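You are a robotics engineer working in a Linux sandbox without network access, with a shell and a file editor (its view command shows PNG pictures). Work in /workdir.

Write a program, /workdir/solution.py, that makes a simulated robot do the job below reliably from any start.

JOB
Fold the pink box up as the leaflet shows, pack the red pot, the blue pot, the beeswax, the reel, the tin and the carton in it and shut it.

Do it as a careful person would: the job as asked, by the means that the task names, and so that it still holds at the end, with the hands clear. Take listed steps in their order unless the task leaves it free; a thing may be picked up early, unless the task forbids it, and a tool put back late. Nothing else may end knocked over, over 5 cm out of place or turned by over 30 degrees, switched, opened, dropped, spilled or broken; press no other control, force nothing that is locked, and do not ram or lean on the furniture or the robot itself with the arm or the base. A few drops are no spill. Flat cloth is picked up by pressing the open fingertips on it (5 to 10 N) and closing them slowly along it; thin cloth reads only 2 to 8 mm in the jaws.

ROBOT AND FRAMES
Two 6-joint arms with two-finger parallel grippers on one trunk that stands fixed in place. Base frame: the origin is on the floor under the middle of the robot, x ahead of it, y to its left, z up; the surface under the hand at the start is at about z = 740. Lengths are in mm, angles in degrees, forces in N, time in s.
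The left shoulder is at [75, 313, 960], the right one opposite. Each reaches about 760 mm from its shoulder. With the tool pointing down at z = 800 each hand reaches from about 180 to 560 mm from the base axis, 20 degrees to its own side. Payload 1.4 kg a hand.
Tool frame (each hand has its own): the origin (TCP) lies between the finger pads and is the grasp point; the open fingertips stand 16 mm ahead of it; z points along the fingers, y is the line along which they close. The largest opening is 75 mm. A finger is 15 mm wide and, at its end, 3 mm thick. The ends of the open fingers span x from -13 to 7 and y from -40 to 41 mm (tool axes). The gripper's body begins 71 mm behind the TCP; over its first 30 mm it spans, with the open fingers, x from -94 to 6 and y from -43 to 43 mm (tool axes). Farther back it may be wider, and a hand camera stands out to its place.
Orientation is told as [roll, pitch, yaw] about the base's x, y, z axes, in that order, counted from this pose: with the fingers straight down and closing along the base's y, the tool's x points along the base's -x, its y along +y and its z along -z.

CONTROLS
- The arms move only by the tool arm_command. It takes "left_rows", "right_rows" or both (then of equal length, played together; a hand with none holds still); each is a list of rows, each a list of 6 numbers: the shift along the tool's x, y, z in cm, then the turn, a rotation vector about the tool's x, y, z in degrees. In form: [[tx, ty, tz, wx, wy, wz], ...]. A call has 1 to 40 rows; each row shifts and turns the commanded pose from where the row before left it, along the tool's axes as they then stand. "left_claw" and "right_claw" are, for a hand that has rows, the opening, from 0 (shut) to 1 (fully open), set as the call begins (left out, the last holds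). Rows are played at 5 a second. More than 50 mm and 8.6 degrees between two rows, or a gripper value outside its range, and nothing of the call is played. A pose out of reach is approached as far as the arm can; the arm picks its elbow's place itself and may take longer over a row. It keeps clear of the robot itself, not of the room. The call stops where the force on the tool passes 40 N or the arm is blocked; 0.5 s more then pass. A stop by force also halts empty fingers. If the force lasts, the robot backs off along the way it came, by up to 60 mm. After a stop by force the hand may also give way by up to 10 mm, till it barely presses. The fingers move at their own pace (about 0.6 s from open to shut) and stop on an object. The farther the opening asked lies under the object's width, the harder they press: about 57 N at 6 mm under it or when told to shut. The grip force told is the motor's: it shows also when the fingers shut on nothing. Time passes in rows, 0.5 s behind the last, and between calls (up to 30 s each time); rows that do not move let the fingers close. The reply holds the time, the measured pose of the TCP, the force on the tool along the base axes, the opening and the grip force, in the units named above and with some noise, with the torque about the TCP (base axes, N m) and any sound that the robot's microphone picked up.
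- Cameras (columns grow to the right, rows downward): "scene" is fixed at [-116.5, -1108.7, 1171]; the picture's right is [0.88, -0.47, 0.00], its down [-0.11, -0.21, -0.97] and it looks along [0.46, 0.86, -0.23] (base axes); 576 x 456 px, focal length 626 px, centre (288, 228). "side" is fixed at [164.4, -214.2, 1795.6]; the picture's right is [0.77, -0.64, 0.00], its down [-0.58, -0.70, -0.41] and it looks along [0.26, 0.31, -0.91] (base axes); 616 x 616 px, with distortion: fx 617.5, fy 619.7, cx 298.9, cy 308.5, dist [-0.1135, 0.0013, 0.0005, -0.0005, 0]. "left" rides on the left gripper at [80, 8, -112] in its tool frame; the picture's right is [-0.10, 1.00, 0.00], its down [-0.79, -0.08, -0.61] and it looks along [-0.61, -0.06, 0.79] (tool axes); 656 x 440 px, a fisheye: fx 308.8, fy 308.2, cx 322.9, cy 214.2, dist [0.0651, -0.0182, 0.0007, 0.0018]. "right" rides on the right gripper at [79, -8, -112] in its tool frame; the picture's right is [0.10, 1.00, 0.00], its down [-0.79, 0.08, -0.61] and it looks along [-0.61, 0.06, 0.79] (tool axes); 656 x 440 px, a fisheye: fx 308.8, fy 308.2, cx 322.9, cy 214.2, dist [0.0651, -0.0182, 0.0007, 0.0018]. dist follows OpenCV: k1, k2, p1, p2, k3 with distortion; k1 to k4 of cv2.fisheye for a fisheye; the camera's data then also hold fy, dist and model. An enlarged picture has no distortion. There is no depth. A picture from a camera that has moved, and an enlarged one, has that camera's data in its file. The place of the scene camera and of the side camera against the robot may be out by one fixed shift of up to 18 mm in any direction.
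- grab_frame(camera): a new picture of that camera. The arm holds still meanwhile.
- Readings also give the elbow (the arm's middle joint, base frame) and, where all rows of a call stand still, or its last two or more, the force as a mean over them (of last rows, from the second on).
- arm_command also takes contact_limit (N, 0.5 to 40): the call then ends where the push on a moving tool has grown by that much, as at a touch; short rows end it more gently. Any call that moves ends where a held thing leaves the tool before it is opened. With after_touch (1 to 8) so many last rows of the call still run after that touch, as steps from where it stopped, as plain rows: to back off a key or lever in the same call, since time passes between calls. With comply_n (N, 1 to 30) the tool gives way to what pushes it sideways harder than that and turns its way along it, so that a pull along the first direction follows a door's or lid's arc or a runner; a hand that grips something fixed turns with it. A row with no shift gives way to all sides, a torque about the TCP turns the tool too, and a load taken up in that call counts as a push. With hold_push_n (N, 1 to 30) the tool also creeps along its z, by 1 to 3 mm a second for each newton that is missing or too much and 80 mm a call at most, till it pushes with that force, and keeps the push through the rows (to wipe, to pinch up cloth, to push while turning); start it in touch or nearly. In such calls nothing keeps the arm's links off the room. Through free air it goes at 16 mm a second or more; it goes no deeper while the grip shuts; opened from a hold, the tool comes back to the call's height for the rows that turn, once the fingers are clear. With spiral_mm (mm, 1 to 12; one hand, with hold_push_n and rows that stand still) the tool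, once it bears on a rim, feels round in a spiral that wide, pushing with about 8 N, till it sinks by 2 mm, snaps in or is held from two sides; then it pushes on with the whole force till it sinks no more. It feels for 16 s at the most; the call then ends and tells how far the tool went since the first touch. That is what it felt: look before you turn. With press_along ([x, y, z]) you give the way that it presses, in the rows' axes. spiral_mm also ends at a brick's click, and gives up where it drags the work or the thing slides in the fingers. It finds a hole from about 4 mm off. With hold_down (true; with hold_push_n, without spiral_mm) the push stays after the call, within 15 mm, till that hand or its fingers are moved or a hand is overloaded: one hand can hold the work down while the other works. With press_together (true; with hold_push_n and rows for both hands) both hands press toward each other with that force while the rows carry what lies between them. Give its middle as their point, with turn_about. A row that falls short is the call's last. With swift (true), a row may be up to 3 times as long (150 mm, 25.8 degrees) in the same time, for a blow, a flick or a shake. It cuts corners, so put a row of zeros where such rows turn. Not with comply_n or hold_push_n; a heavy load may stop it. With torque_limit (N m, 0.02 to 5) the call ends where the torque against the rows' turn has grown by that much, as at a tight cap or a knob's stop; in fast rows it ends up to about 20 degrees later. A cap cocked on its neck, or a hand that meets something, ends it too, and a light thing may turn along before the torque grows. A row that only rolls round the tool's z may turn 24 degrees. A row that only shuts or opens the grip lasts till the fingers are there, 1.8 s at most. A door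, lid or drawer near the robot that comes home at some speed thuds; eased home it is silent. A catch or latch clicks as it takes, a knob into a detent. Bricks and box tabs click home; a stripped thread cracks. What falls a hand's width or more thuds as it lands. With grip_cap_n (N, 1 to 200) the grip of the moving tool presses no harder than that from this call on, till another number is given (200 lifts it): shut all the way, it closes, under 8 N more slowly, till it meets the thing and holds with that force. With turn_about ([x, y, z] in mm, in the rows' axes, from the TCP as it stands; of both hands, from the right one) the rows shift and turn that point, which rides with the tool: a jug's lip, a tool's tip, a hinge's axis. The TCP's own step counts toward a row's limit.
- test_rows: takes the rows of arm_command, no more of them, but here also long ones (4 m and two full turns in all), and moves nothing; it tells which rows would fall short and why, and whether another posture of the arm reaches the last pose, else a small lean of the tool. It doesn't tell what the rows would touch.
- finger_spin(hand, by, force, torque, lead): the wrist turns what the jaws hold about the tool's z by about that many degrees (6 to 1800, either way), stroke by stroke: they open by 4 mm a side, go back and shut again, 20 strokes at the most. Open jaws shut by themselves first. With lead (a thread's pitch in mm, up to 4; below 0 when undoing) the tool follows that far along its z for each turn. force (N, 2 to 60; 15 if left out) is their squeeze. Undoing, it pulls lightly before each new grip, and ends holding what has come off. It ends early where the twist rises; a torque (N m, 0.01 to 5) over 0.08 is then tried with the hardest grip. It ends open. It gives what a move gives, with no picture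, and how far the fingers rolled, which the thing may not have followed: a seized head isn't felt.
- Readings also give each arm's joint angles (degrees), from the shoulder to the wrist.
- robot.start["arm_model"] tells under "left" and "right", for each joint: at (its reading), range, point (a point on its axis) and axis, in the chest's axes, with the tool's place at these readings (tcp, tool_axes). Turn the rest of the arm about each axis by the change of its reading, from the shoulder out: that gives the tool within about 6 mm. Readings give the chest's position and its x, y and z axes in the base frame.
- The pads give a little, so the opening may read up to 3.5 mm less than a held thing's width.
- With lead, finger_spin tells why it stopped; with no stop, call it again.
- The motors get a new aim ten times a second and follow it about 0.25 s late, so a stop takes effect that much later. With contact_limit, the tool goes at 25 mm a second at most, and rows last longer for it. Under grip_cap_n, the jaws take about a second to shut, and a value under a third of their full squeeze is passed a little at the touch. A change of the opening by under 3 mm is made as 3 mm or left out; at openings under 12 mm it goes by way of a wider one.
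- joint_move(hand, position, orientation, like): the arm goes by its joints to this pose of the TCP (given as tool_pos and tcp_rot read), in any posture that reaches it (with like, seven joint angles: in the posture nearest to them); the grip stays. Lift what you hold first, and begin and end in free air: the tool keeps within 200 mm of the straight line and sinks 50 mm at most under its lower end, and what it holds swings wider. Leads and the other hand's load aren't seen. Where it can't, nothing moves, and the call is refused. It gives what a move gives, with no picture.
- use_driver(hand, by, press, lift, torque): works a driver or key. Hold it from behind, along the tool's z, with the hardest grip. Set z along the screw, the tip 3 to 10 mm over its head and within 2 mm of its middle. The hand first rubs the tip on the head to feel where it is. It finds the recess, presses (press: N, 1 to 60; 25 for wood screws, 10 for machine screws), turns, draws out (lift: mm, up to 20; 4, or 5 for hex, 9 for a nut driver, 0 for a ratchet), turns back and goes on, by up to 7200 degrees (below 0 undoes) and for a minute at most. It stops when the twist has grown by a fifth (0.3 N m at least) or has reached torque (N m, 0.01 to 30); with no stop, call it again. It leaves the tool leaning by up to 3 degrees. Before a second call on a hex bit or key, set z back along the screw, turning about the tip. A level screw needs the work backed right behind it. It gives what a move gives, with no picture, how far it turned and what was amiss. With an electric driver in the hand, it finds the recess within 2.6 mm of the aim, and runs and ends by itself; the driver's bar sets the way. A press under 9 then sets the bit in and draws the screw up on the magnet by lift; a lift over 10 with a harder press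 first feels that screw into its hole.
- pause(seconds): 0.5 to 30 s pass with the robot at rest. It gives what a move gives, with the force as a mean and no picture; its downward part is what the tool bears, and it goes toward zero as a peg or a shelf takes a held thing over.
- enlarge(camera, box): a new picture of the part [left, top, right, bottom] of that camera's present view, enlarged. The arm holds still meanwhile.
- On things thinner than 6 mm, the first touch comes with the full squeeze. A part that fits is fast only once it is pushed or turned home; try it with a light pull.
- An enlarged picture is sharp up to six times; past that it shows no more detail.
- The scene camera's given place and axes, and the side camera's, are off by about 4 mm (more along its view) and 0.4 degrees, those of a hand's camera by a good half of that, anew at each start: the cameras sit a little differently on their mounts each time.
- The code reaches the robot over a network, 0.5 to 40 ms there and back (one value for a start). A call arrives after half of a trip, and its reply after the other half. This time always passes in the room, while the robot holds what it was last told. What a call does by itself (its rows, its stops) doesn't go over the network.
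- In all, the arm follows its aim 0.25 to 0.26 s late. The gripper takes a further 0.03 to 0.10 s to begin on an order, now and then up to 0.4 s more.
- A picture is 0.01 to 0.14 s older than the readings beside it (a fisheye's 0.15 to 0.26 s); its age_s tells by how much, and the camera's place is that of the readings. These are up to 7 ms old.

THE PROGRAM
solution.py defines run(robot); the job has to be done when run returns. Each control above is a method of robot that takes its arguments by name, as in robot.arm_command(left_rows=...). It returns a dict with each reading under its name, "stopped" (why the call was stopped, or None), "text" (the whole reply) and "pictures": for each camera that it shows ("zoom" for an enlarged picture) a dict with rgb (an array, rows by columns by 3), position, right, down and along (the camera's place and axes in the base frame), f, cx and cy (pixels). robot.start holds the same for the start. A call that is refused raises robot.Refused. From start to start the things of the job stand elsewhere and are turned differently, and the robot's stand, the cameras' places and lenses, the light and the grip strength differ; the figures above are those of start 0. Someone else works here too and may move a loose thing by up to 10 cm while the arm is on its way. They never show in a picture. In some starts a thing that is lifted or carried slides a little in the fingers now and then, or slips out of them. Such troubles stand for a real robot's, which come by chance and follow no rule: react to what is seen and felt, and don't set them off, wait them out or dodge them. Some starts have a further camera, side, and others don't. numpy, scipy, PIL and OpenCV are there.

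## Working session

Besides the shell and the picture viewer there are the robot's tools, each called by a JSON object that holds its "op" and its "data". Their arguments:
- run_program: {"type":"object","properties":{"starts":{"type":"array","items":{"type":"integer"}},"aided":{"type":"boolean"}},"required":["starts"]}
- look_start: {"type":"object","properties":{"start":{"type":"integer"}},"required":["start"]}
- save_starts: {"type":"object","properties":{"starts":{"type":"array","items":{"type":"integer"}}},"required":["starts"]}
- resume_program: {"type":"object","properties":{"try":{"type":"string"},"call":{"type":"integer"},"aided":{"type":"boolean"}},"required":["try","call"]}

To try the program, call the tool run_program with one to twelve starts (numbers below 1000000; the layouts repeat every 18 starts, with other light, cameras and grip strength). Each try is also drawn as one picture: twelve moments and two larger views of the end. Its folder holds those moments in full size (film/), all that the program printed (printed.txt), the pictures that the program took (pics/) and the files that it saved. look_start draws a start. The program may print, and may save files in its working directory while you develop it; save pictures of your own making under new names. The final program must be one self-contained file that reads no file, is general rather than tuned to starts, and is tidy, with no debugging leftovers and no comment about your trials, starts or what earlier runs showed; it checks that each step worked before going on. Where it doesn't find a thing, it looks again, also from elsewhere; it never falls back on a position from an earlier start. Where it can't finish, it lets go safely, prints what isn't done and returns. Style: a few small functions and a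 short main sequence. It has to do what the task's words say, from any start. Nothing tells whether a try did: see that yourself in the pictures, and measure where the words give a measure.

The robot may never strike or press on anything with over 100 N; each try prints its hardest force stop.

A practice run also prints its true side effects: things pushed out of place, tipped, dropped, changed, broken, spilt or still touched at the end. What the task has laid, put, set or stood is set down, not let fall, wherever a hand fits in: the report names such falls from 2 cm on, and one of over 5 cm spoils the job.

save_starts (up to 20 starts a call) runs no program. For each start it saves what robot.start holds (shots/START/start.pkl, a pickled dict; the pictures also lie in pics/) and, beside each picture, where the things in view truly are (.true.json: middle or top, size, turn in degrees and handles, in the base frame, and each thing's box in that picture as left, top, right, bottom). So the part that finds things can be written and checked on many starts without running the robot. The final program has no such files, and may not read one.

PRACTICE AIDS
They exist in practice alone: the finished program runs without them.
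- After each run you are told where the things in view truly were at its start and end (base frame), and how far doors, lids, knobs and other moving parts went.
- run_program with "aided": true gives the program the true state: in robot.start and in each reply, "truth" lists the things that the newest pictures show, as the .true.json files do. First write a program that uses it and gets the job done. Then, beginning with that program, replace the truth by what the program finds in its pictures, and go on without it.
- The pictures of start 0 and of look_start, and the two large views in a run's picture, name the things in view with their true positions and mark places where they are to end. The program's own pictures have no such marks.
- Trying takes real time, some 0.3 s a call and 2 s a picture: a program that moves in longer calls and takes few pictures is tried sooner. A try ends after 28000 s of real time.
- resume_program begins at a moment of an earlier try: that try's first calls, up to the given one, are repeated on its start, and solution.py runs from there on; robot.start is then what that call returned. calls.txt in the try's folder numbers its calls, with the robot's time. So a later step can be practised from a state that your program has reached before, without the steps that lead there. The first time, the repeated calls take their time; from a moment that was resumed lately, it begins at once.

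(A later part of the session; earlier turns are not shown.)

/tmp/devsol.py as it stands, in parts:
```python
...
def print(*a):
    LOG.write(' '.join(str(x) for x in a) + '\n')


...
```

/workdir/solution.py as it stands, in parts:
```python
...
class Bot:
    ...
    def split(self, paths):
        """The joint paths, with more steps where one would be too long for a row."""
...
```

View /workdir/pics/m1.png

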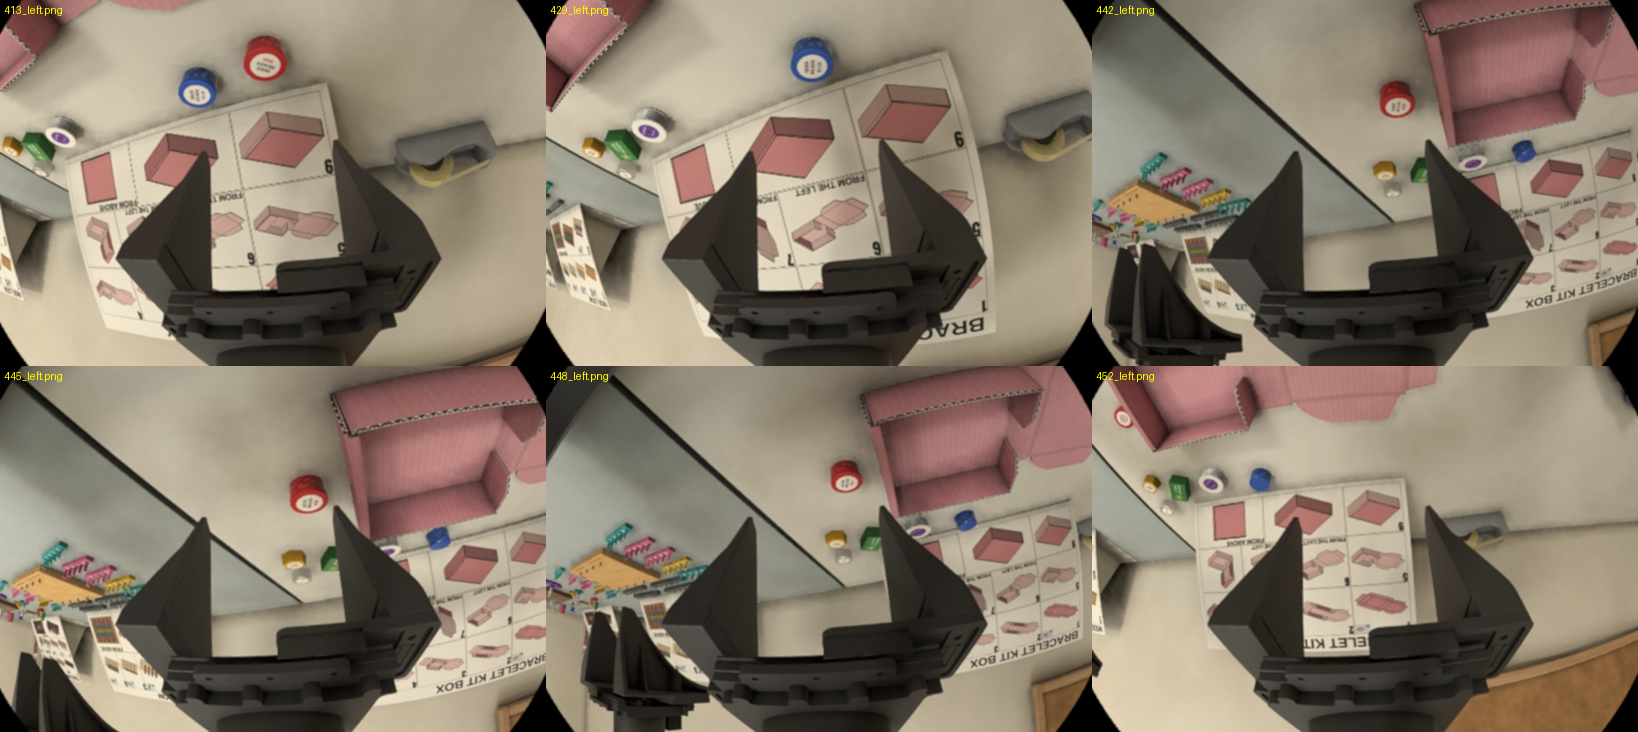

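```bash
cd /workdir && grep -n "stopped" dev/b_arm.py dev/d_dev.py | head; grep -H -i -B2 -A1 "stop" runs/1[2-4]*/log.txt | cut -c1-230 | head -70
```

```text
dev/b_arm.py:183:        """Play joint paths; False if force or reach stopped them.
dev/b_arm.py:193:            stop, short = r['stopped'] or '', [k for k in r if 'out of reach' in k]
runs/123_start145/log.txt-rolled 28 r (-97,-49,14) d(-8,-4,0) e(-13,12,3) F(1,-0,-22) o44.1 g15 | [376, -37, 741, -4] side-=31.9
runs/123_start145/log.txt-rolled 42 r (-91,-50,18) d(-6,-5,-0) e(-13,9,6) F(2,1,-21) o43.8 g14 | [376, -37, 741, -4] side-=45.8
runs/123_start145/log.txt:   stop: stopped in row 6 (right hand): the held thing left the tool; the comma []
runs/123_start145/log.txt-   look 37 t=266 wrong=0.017 (378,-44,-5) (375,-37,741,-4,0) side+=87.1/87 side-=9.0/9 fear+=-15.9/-16 fear-=-0.7/0
--
runs/123_start145/log.txt-rolled 29 l (-87,235,11) d(-5,-0,-1) e(9,12,-9) F(4,1,-22) o36.8 g12 | [380, -29, 767, -3] wing-=33.6
runs/123_start145/log.txt-rolled 44 l (-82,235,15) d(-4,0,-1) e(7,10,-10) F(2,1,-21) o36.2 g9 | [380, -29, 767, -3] wing-=48.2
runs/123_start145/log.txt:   stop: stopped in row 6 (left hand): the held thing left the tool; the comman []
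runs/123_start145/log.txt-   look 70 t=984 wrong=0.019 (384,-34,-2) (382,-28,769,-1,19) wing+=95.0/95 wing-=14.5/15
--
runs/123_start146/log.txt-rolled 28 r (-95,-49,14) d(-3,-4,-1) e(-13,8,6) F(-1,-1,-22) o45.6 g8 | [377, -40, 741, -1] side-=32.7
runs/123_start146/log.txt-rolled 42 r (-91,-50,19) d(-5,-5,-0) e(-11,9,3) F(3,0,-20) o44.0 g8 | [377, -40, 741, -1] side-=46.3
runs/123_start146/log.txt:   stop: stopped in row 7 (right hand): the held thing left the tool; the comma []
runs/123_start146/log.txt-   look 36 t=246 wrong=0.014 (380,-38,-0) (377,-41,741,-1,0) side+=87.5/87 side-=14.5/14 fear+=-18.1/-18 fear-=-0.3/0
--
runs/125_start145/log.txt-CHECKPOINT raised 323 t=696
runs/125_start145/log.txt-roll 105 w=49 r (-2,-75,30) d(-2,-8,-5) e(-19,5,-5) F(2,1,-3) o49.6 g1 | [375, -38, 741, -4] fear+=99.8 fear-=99.1 front=69.7 inner=84.2 side-=91.9 top=37.7
runs/125_start145/log.txt:   stop: stopped in row 4 (right hand): the held thing left the tool; the comma []
runs/125_start145/log.txt-roll 120 w=42 r (-2,-76,32) d(1,-5,-4) e(-20,-4,-2) F(-0,-0,0) o45.5 g18 | [375, -35, 741, -4] fear+=92.1 fear-=92.2 front=57.1 inner=101.9 side-=89.8 top=5.5
--
runs/125_start145/log.txt-stroke r (-12,-74,2) d(-12,4,-10) e(2,19,18) F(5,-2,-27) o44.4 g12 | [376, -35, 741, -4] fear+=97.6 fear-=95.3 front=72.6 inner=109.7 top=12.3
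runs/125_start145/log.txt-open r (-12,-73,4) d(-12,1,-10) e(3,22,15) F(5,2,2) o43.8 g47 | [376, -35, 741, -4] fear+=94.5 fear-=92.7 front=73.1 inner=110.1 top=11.4
runs/125_start145/log.txt:   stop: stopped in row 2 (left hand): the force on the tool passed its limit a []
runs/125_start145/log.txt-   look 2 t=767 wrong=0.023 (382,-36,-3) (378,-31,741,-3,0) front=50.4/52 roll=86.9/91
--
runs/125_start145/log.txt-roll 90 w=55 r (-3,-77,28) d(-3,-10,-12) e(-28,6,-5) F(1,1,-0) o54.8 g0 | [378, -31, 741, -3] fear+=95.7 fear-=91.6 front=67.3 inner=90.9 top=30.4
runs/125_start145/log.txt-roll 105 w=49 r (-2,-75,31) d(-2,-9,-4) e(-14,6,-5) F(1,1,-3) o49.0 g1 | [378, -31, 741, -3] fear+=97.8 fear-=94.5 front=69.7 inner=91.8 top=30.2
runs/125_start145/log.txt:   stop: stopped in row 4 (right hand): the held thing left the tool; the comma []
runs/125_start145/log.txt-roll 120 w=42 r (-2,-71,36) d(0,-0,0) e(-0,-1,-1) F(-1,0,0) o42.3 g1 | [378, -31, 741, -3] fear+=97.5 fear-=94.1 front=71.6 inner=93.0 top=29.5
--
runs/125_start145/log.txt-squeeze r (-1,-76,36) d(-1,2,6) e(7,2,-1) F(-2,-1,0) o13.0 g32 | [378, -31, 741, -3] fear+=90.2 fear-=90.0 front=90.6 inner=136.6 top=21.1
runs/125_start145/log.txt-eased r (-1,-77,36) d(-1,1,6) e(5,2,-1) F(1,-0,0) o11.6 g18 | [378, -31, 741, -3] fear+=90.2 fear-=90.0 front=90.6 inner=131.9 top=31.2
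runs/125_start145/log.txt:   stop: stopped in row 13 (right hand): the force on the tool passed its limit []
runs/125_start145/log.txt-stroke r (-1,-77,4) d(0,0,-0) e(-0,-1,-0) F(-0,0,-1) o11.0 g4 | [378, -31, 741, -3] fear+=90.0 fear-=90.0 front=90.6 inner=121.9 top=54.6
--
runs/125_start145/log.txt-CHECKPOINT raised 395 t=839
runs/125_start145/log.txt-roll 105 w=49 r (-3,-75,32) d(-3,-9,-3) e(-18,6,-5) F(2,1,-3) o49.0 g1 | [379, -30, 741, -3] fear+=102.4 fear-=99.3 front=66.9 inner=86.5 top=35.1
runs/125_start145/log.txt:   stop: stopped in row 4 (right hand): the held thing left the tool; the comma []
runs/125_start145/log.txt-roll 120 w=42 r (-3,-73,38) d(0,-0,-0) e(-1,-1,0) F(0,1,-2) o42.3 g2 | [378, -30, 741, -3] fear+=102.5 fear-=94.7 front=68.2 inner=90.0 top=31.5
--
runs/125_start145/log.txt-eased r (-1,-69,41) d(-1,8,11) e(23,5,3) F(-1,-1,-3) o27.0 g7 | [379, -30, 741, -3] fear+=101.5 fear-=92.2 front=89.8 inner=118.1 top=6.7
runs/125_start145/log.txt-stroke r (-4,-71,31) d(-4,8,19) e(20,13,1) F(2,0,-29) o26.7 g7 | [379, -30, 741, -3] fear+=101.0 fear-=97.9 front=90.9 inner=111.1 top=18.6
runs/125_start145/log.txt:   stop: stopped in row 1 (right hand): the held thing left the tool; the comma []
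runs/125_start145/log.txt-squeeze r (-1,-77,35) d(-1,1,5) e(1,3,-1) F(-1,-1,-6) o10.7 g47 | [379, -30, 741, -3] fear+=90.0 fear-=90.0 front=90.7 inner=131.5 top=34.6
--
runs/125_start145/log.txt-stroke r (-12,-80,5) d(-12,-1,-7) e(-6,23,15) F(5,0,-28) o43.8 g12 | [381, -29, 741, -2] fear+=93.9 fear-=95.7 front=70.9 inner=108.9 top=12.5
runs/125_start145/log.txt-open r (-15,-78,5) d(-15,-4,-9) e(-9,29,18) F(7,4,2) o42.3 g45 | [382, -29, 741, -2] fear+=92.1 fear-=93.4 front=72.9 inner=110.7 top=10.7
runs/125_start145/log.txt:   stop: stopped in row 2 (left hand): the force on the tool passed its limit a []
runs/125_start145/log.txt-   look 5 t=983 wrong=0.022 (386,-35,-1) (383,-25,741,-1,0) front=51.9/52 roll=107.4/86
--
runs/125_start145/log.txt-squeeze r (-0,-67,44) d(-0,10,14) e(27,1,3) F(1,1,-2) o15.9 g44 | [383, -25, 741, -1] fear+=96.5 fear-=96.5 front=90.8 inner=132.4 top=1.1
runs/125_start145/log.txt-eased r (0,-70,43) d(0,7,13) e(21,0,2) F(2,-0,-2) o16.2 g3 | [383, -25, 741, -1] fear+=92.1 fear-=92.4 front=88.1 inner=125.6 top=15.1
runs/125_start145/log.txt:   stop: stopped in row 6 (right hand): the held thing left the tool; the comma []
runs/125_start145/log.txt-stroke r (2,-72,2) d(2,6,-10) e(14,-6,-1) F(0,-1,-14) o12.8 g5 | [383, -25, 741, -1] fear+=90.1 fear-=90.1 front=90.6 inner=124.3 top=49.8
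--
runs/126_start145/log.txt-roll 150 w=27 r (-1,-71,13) d(-1,-1,-7) e(3,5,-2) F(2,-1,-3) o27.0 g1 | [375, -39, 741, -4] fear+=89.5 fear-=89.5 front=88.6 inner=57.4 top=97.1
runs/126_start145/log.txt-low r (-1,-71,14) d(-1,2,-2) e(9,7,-0) F(3,3,-3) o22.6 g14 | [375, -39, 741, -4] fear+=89.5 fear-=89.5 front=88.7 inner=63.8 top=95.6
runs/126_start145/log.txt:   stop: stopped in row 2 (right hand): the held thing left the tool; the comma []
runs/126_start145/log.txt-squeeze r (-1,-78,27) d(-1,-1,-3) e(3,5,1) F(1,-0,6) o8.4 g50 | [375, -38, 741, -4] fear+=89.6 fear-=89.6 front=90.0 inner=111.2 top=68.8
--
runs/130_start145/log.txt-rolled 13 r (-3,-149,9) d(-3,-8,-0) e(-20,6,-1) F(1,1,-18) o46.4 g7 | [375, -39, 741, -4] front=-0.2 inner=48.6 top=3.3
runs/130_start145/log.txt-rolled 27 r (-3,-148,12) d(-3,-12,-1) e(-28,5,-3) F(1,3,-20) o38.9 g8 | [375, -39, 741, -4] front=-0.2 inner=64.0 top=2.3
runs/130_start145/log.txt:   stop:  [('right hand out of reach, approached as far as the arm can', 'row 4 (row 4: the arm would meet the other arm; short by 4.0 mm and 1.0 degrees)')]
runs/130_start145/log.txt-rolled 40 r (-3,-147,17) d(0,0,0) e(0,0,0) F(2,5,-20) o30.2 g11 | [375, -39, 741, -4] front=-0.2 inner=74.8 top=2.8
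runs/130_start145/log.txt:   stop: stopped in row 2 (right hand): the force on the tool passed its limit  []
runs/130_start145/log.txt-   anchor right 12.5 3.7 True
--
runs/131_start145/log.txt-rolled 13 r (-2,-150,8) d(-2,-7,-1) e(-20,7,-2) F(-1,0,-20) o45.8 g8 | [375, -39, 741, -4] front=-0.2 inner=47.7 top=3.2
runs/131_start145/log.txt-rolled 27 r (-3,-151,12) d(-3,-14,-1) e(-34,5,-3) F(2,5,-20) o36.8 g12 | [375, -39, 741, -4] front=-0.2 inner=63.2 top=1.1
runs/131_start145/log.txt:   stop:  [('right hand out of reach, approached as far as the arm can', 'row 4 (row 4: the arm would meet the other arm; short by 4.0 mm and 1.0 degrees)')]
```

```bash
cd /workdir && python3 - <<'E'
import glob,re
# a survey or a repeated close look after a carry marks a lost grip: list the picture sequences' lengths per run
for r in sorted(glob.glob('runs/14[23]_*')):
    L=[l.split() for l in open(r+'/calls.txt')]
    n=sum(l[-1]=='grab_frame' for l in L)
    print(r[5:], len(L), 'pictures', n)
E
sed -n 1,26p solution.py
```

```text
142_start185 738 pictures 87
142_start186 652 pictures 80
142_start187 738 pictures 91
142_start188 762 pictures 96
142_start189 809 pictures 111
142_start190 703 pictures 89
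142_start191 763 pictures 95
142_start192 756 pictures 94
142_start193 751 pictures 98
142_start194 724 pictures 86
142_start195 734 pictures 92
142_start196 720 pictures 89
143_start197 709 pictures 87
143_start198 771 pictures 94
143_start199 715 pictures 88
143_start200 727 pictures 95
143_start201 745 pictures 98
143_start202 699 pictures 85
143_start203 713 pictures 85
143_start204 651 pictures 80
143_start205 715 pictures 88
143_start206 786 pictures 100
143_start207 744 pictures 96
143_start214 715 pictures 87
"""Fold the pink box, pack the six things in it and shut it.

Everything is found with the two hand cameras, which are first calibrated, along with the arms, on the flat blank.
Lengths are in mm, angles in degrees and forces in N. In the box's frame the origin lies under the middle of its base,
U runs across it and V toward its lid. The "front" hand is the one on the side of the box's front wall, the "back" hand
the one on the side of its lid. A waypoint is a pose of the tool, or a pair of a pose and the push to exert there.
"""
import re
from itertools import islice, product

import cv2
import numpy as np
from scipy.optimize import least_squares
from scipy.spatial.transform import Rotation as Rot

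HANDS = ('left', 'right')
DOWN = np.diag([-1.0, 1.0, -1.0])
TABLE = 740.0
TIP = 16.0  # from the TCP to the fingertips
U, V, UP = np.eye(3)


class Failed(Exception):
    """A step that could not be brought about."""
```

```bash
cd /workdir && python3 - <<'E'
import glob,re
for r in sorted(glob.glob('runs/14[23]_*')):
    fs=sorted((int(f.split('/')[-1].split('_')[0]),f.split('_')[-1][0]) for f in glob.glob(r+'/pics/*.png') if re.search('(left|right).png',f))
    fs=[f for f in fs if f[0]>0]
    s=''.join((' ' if b[0]-a[0]>7 else '')+b[1] for a,b in zip([(0,'')]+fs,fs))
    print(r[-3:],s)
E
```

```text
185 lrlrlrlrlrlrlrlrlrr l r lrlrlrlrlrr r r r r r r r r r r r r l l l l r r r rl rl rl rrr rrl l l l l l l l l rrr rr rr rr rr rr r r r
186 lrlrlrlrlrlrlrlrlr lrlrlrlrlrr r r r r r r r r r r l l l l r r r rr rl rrr rrl l l l l l l l l rrr rr rr rr rr rr r rr
187 lrlrlrlrlrlrlrlrlrl lrlrlrlrlrr r r r r r r r r r r l l l l r r r r l rl lrl rl rr rrr rrl l l l l l l l l l rrr rr rr rrrr rr rr r rr
188 lrlrlrlrlrlrlrlrlrr r r lrlrlrlrlr lrlrlrlrlrr r r r r r r r r r r r l l l l r r r r l rl rrr rrl l l l l l l l l rrr rr rr rr rr rr rr r rr
189 lrlrlrlrlrlrlrlrlrl r rr lrlrlrlrlr lrlrlrlrlrr r r r r r r r r r r r r l l l l r r r rl rl rrr rrl l l l l l l l l l rrr rr rr rrrrlrlrlrlrrr rr rr rr r rr
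190 lrlrlrlrlrlrlrlrlrl lrlrlrlrlrr r r r r r r r r r r l l l l r r r rl rr rl rrr rrl l l l l l l l l rrr rr rr rrrr rrrr rr rr r rr
191 lrlrlrlrlrlrlrlrlrl r r r r r lrlrlrlrlr lrlrlrlrlrr r r r r r r r r r r r l l l l r r r r l rrr rrl l l l l l l l l rrr rr rr rr rr rr r rr
192 lrlrlrlrlrlrlrlrlrl r r r r lrlrlrlrlr lrlrlrlrlrr r r r r r r r r r r r l l l l r r r r l rrr rrl l l l l l l l l rrr rr rr rr rr rr r rr
193 lrlrlrlrlrlrlrlrlr lrlrlrlrlrr r r r r r r r r r r l l l l r r r r lrl rl rr rrrrr rrrrr rrr rrl l l l l l l l l rrr rr rrrr rr rr rr rr r rr
194 lrlrlrlrlrlrlrlrlrr r r rl r lrlrlrlrlrr r r r r r r r r r r l l l l r r r rl rl rrr rrl l l l l l l l l rrr rr rr rr rr rr r rr
195 lrlrlrlrlrlrlrlrlr lrlrlrlrlrr r r r r r r r r r r l l l l r r r rr rl rr rl lrl rlrl rrr rrl l l l l l l l l l rrr rr rr rr rr rr r rr
196 lrlrlrlrlrlrlrlrlrl lrlrlrlrlrl l l l l l l l l l l r r r r l l l lr rlr lrlr ll lll llr r r r r r r r r r lll ll ll ll ll ll l ll
197 lrlrlrlrlrlrlrlrlrr r r r lrlrlrlrlrr r r r r r r r r r r l l l l r r r rrr rrl l l l l l l l l rrr rr rr rrrr rrr rr rr rr r rr
198 lrlrlrlrlrlrlrlrlrl l lrlrlrlrlrr r r r r r r r r r r r l l l l r r r r l rl lrl rl rl rrrr rrr rrl l l l l l l l l rrr rr rr rr rr rr r rr
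199 lrlrlrlrlrlrlrlrlrr lrlrlrlrlrr r r r r r r r r r r r l l l l r r r r lrl rr rl rr rrr rrl l l l l l l l l rrr rr rr rr rr rr r rr
200 lrlrlrlrlrlrlrlrlr lrlrlrlrlrr r r r r r r r r r r l l l l r r r rl rr rr rrrrrrrr rrr rrl l l l l l l l l rrr rr rr rrr rrrr rr rr r rr
201 lrlrlrlrlrlrlrlrlr lrlrlrlrlr lrlrlrlrlrr r r r r r r r r r r l l l l r r r rl rl rl rl rrrr rrr rrl l l l l l l l l rrr rr rr rr rr rr r rr
202 lrlrlrlrlrlrlrlrlr lrlrlrlrlrr r r r r r r r r r r l l l l r r r rl rl rr rrr rrl l l l l l l l l l l l rrr rr rr rr rr rr r r r
203 lrlrlrlrlrlrlrlrlrr l r lrlrlrlrlrr r r r r r r r r r l l l l r r r r r l rl rl rrr rrl l l l l l l l l rrr rr rr rr rr rr r rr
204 lrlrlrlrlrlrlrlrlr lrlrlrlrlrr r r r r r r r r r r l l l l r r r r r rl rrr rrl l l l l l l l l rrr rr rr rr rr rr r r r
205 lrlrlrlrlrlrlrlrlrl lrlrlrlrlrr r r r r r r r r r r l l l l r r r rl rlrl rl rr rrr rrl l l l l l l l l l rrr rr rr rr rr rr r rr
206 lrlrlrlrlrlrlrlrlrr r r lrlrlrlrlr lrlrlrlrlrr r r r r r r r r r r l l l l r r r r r l rl rrr rrl l l l l l l l l rrr rr rr rrrr rr rr rr rr r rr
207 lrlrlrlrlrlrlrlrlrl r lrlrlrlrlrr r r r r r r r r r r r l l l l r r r r l rl llllrlrlrlrrr rrr rrl l l l l l l l l rrr rr rr rr rr rr r rr
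214 lrlrlrlrlrlrlrlrlrl l lrlrlrlrlrl l l l l l l l l l l r r r r l l l l l r lrlr ll lll llr r r r r r r r r lll ll ll ll ll ll l ll
```

```bash
cd /workdir && python3 - <<'E'
import glob,re
from PIL import Image, ImageDraw
w=204
rows=[]
for r in ['142_start187','142_start189','142_start190','142_start193','143_start197','143_start200','143_start206','142_start188']:
    fs=sorted((int(f.split('/')[-1].split('_')[0]),f) for f in glob.glob('runs/'+r+'/pics/*.png') if re.search('(left|right).png',f))
    L=[i for i,(n,f) in enumerate(fs) if 'left' in f]
    # the packing begins after the run of left-hand looks at the lid
    runs=[i for i in L if all(j in L for j in range(i-5,i+1)) and i+1 not in L]
    seq=[f for n,f in fs[runs[-1]+3:-2] if 'right' in f]
    rows.append((r,seq))
for name,part in (('m1',rows[:4]),('m2',rows[4:])):
    h=int(440*w/656); n=sum((len(s)+7)//8 for _,s in part)
    W=Image.new('RGB',(w*8,(h)*n+10*len(part))); y=0
    for r,seq in part:
        for j,f in enumerate(seq):
            i=Image.open(f).convert('RGB').crop((110,0,546,292)).resize((w,h)); ImageDraw.Draw(i).text((3,h-12),r[-3:]+' '+f.split('/')[-1][:3],fill=(255,255,0)); W.paste(i,(w*(j%8),y+h*(j//8)))
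        y+=h*((len(seq)+7)//8)+10
    W.save(f'pics/{name}.png')
E
```

```text
(no output)
```

View /workdir/pics/m1.png

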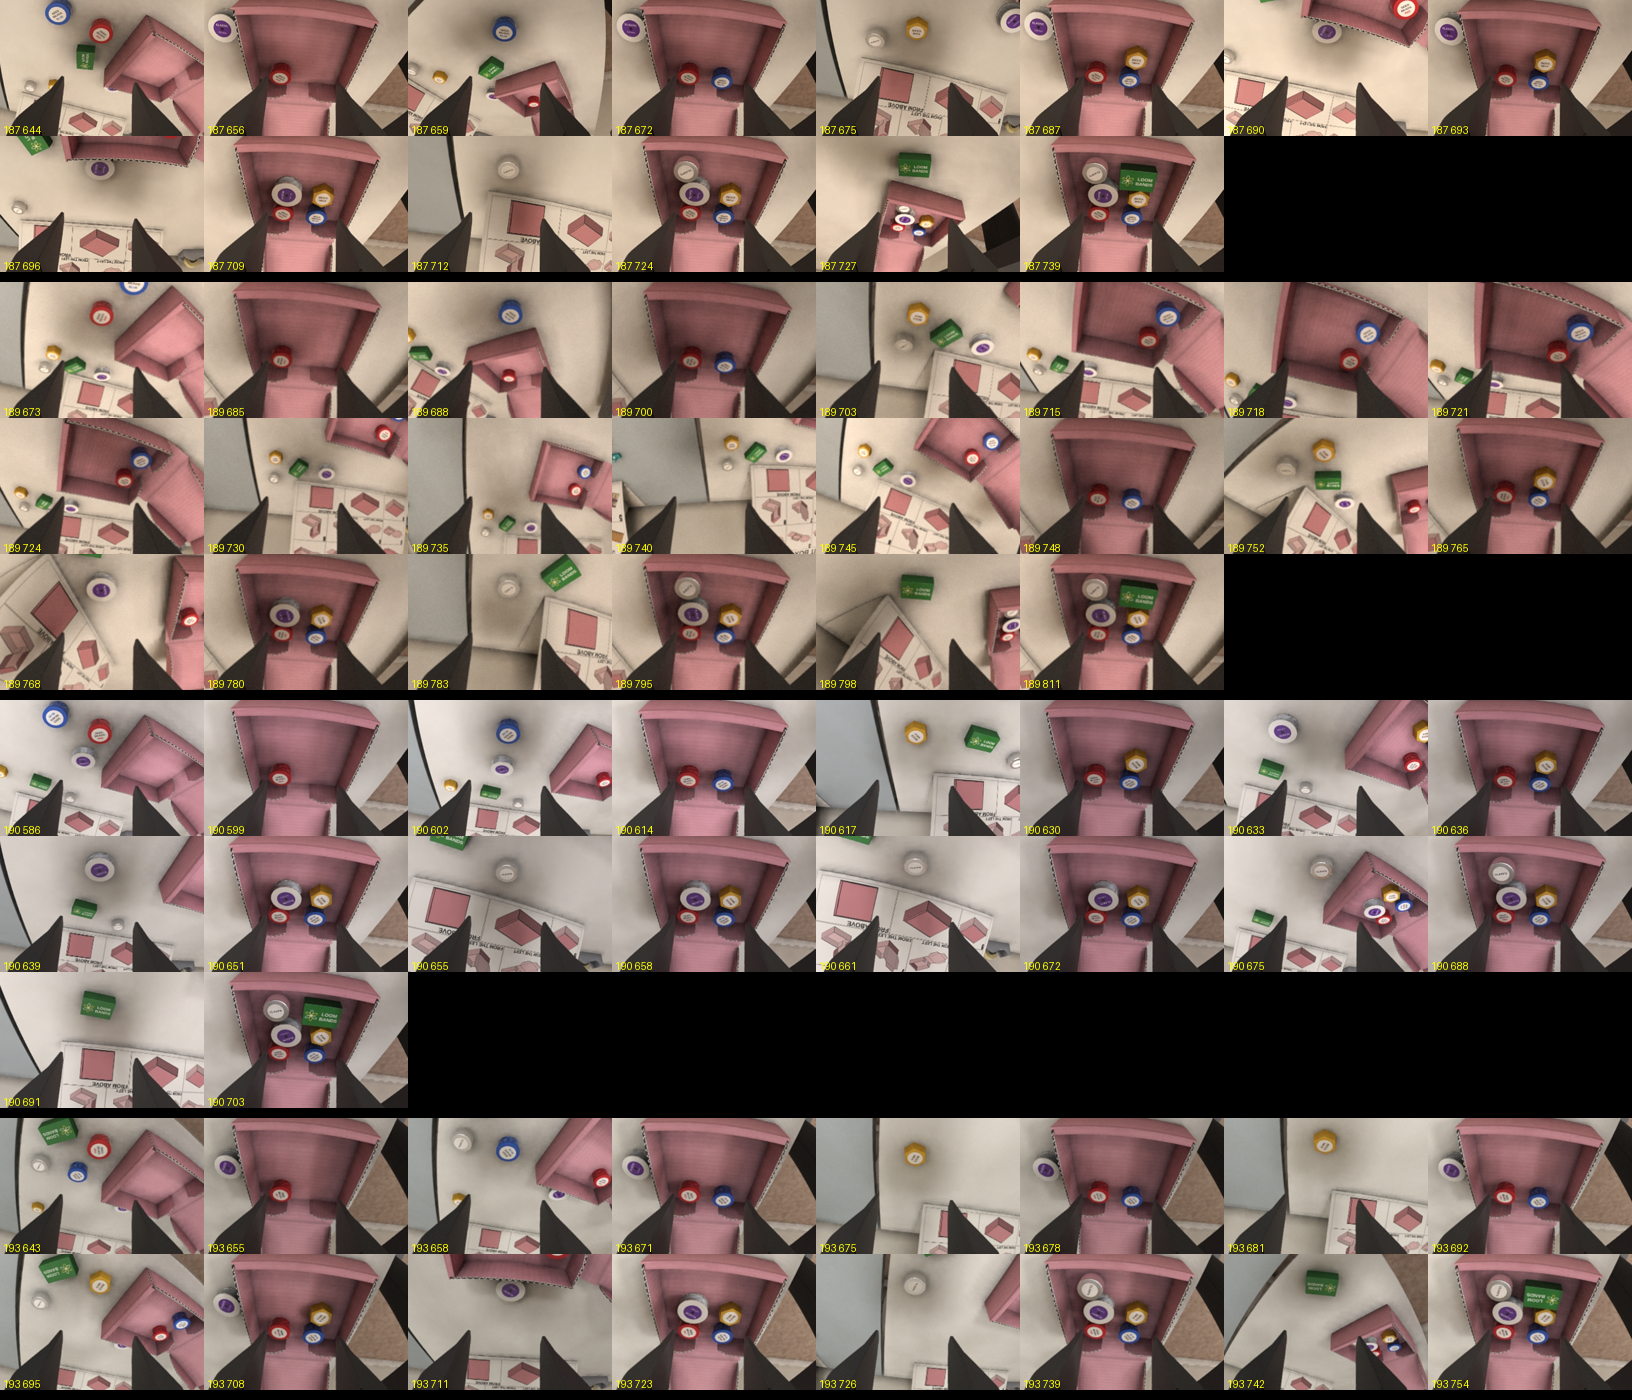

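View /workdir/pics/m2.png

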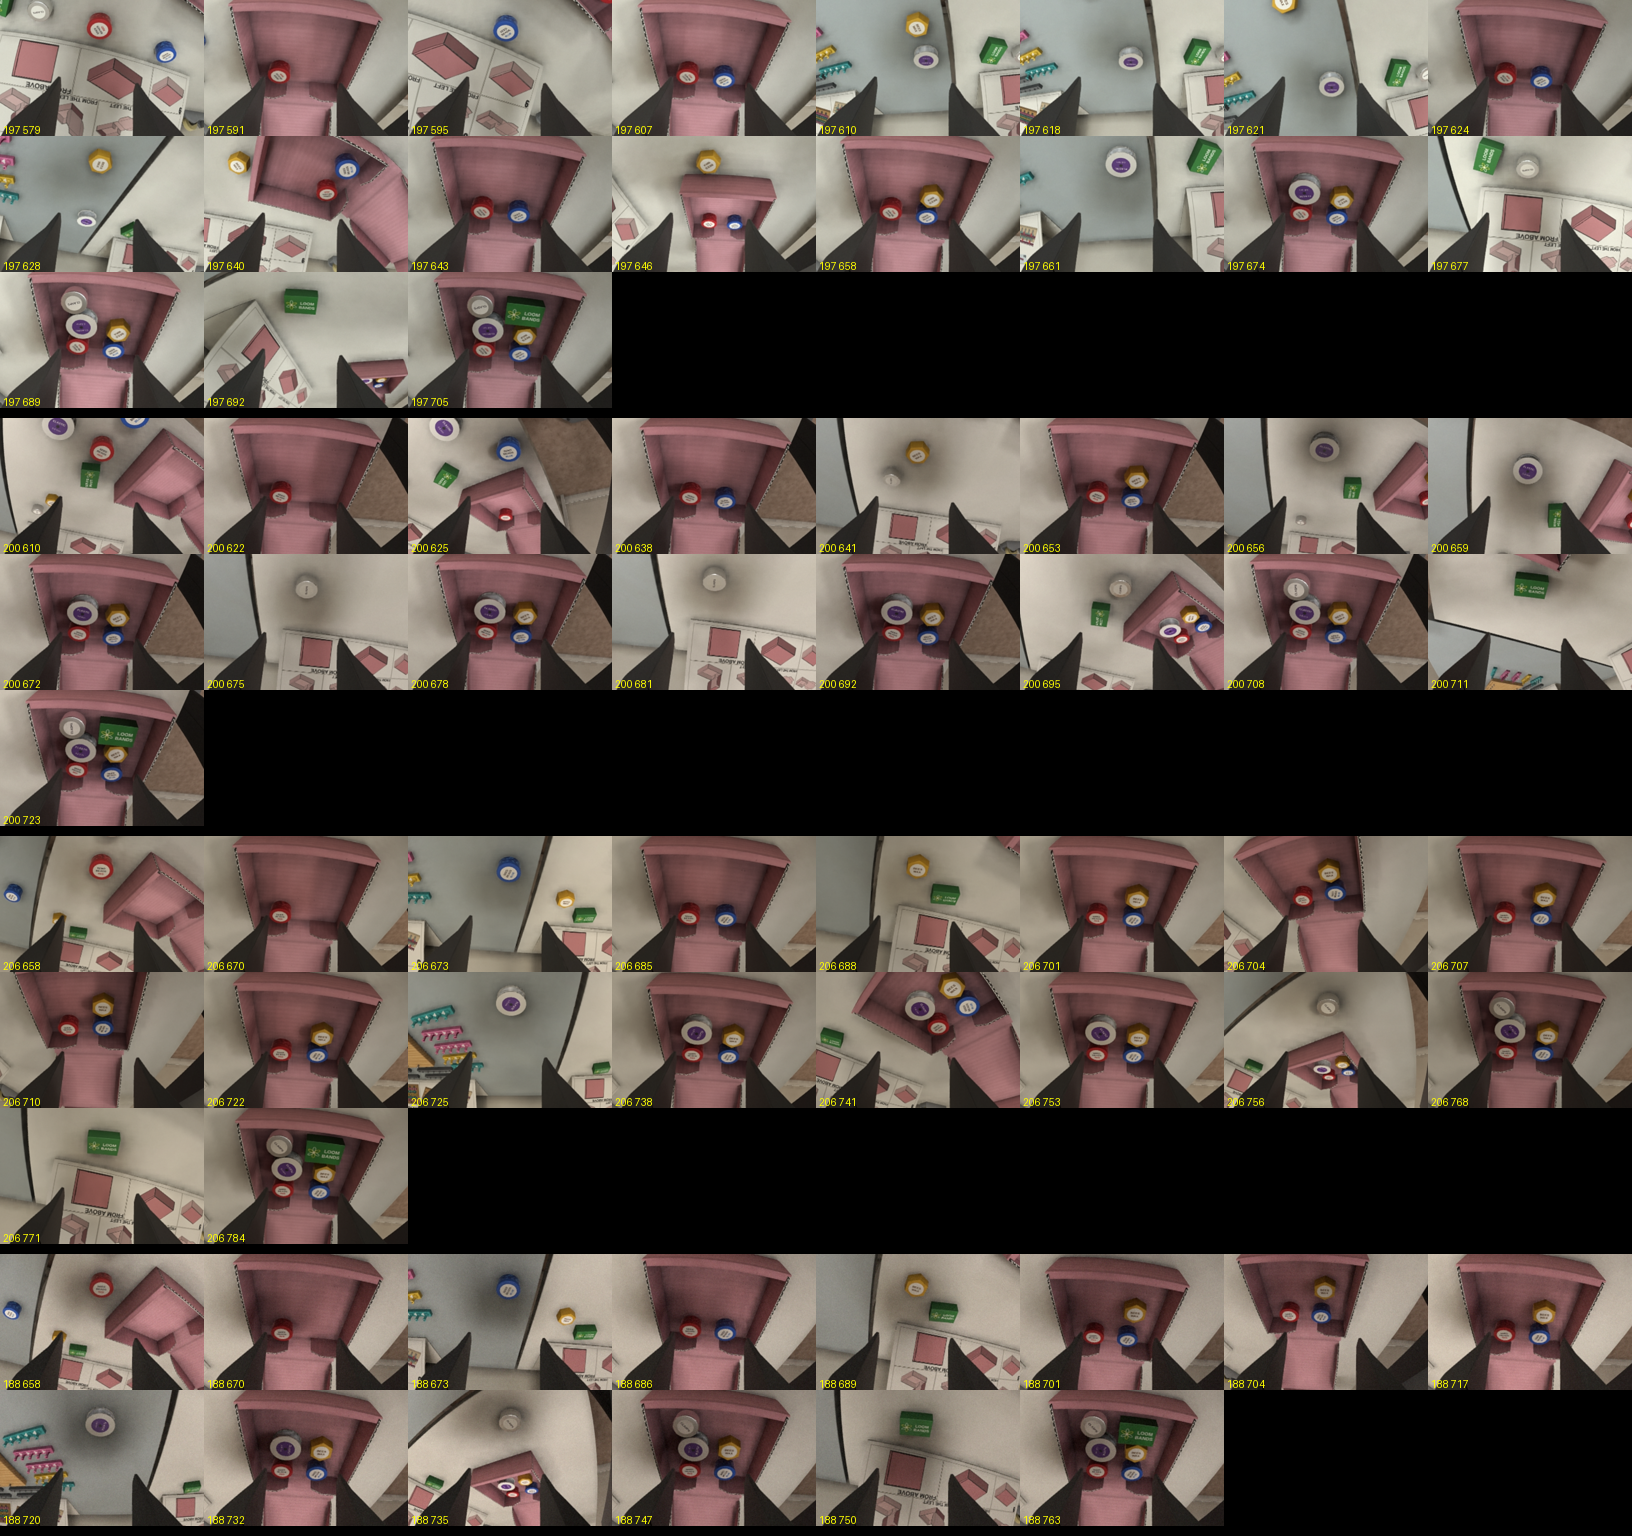

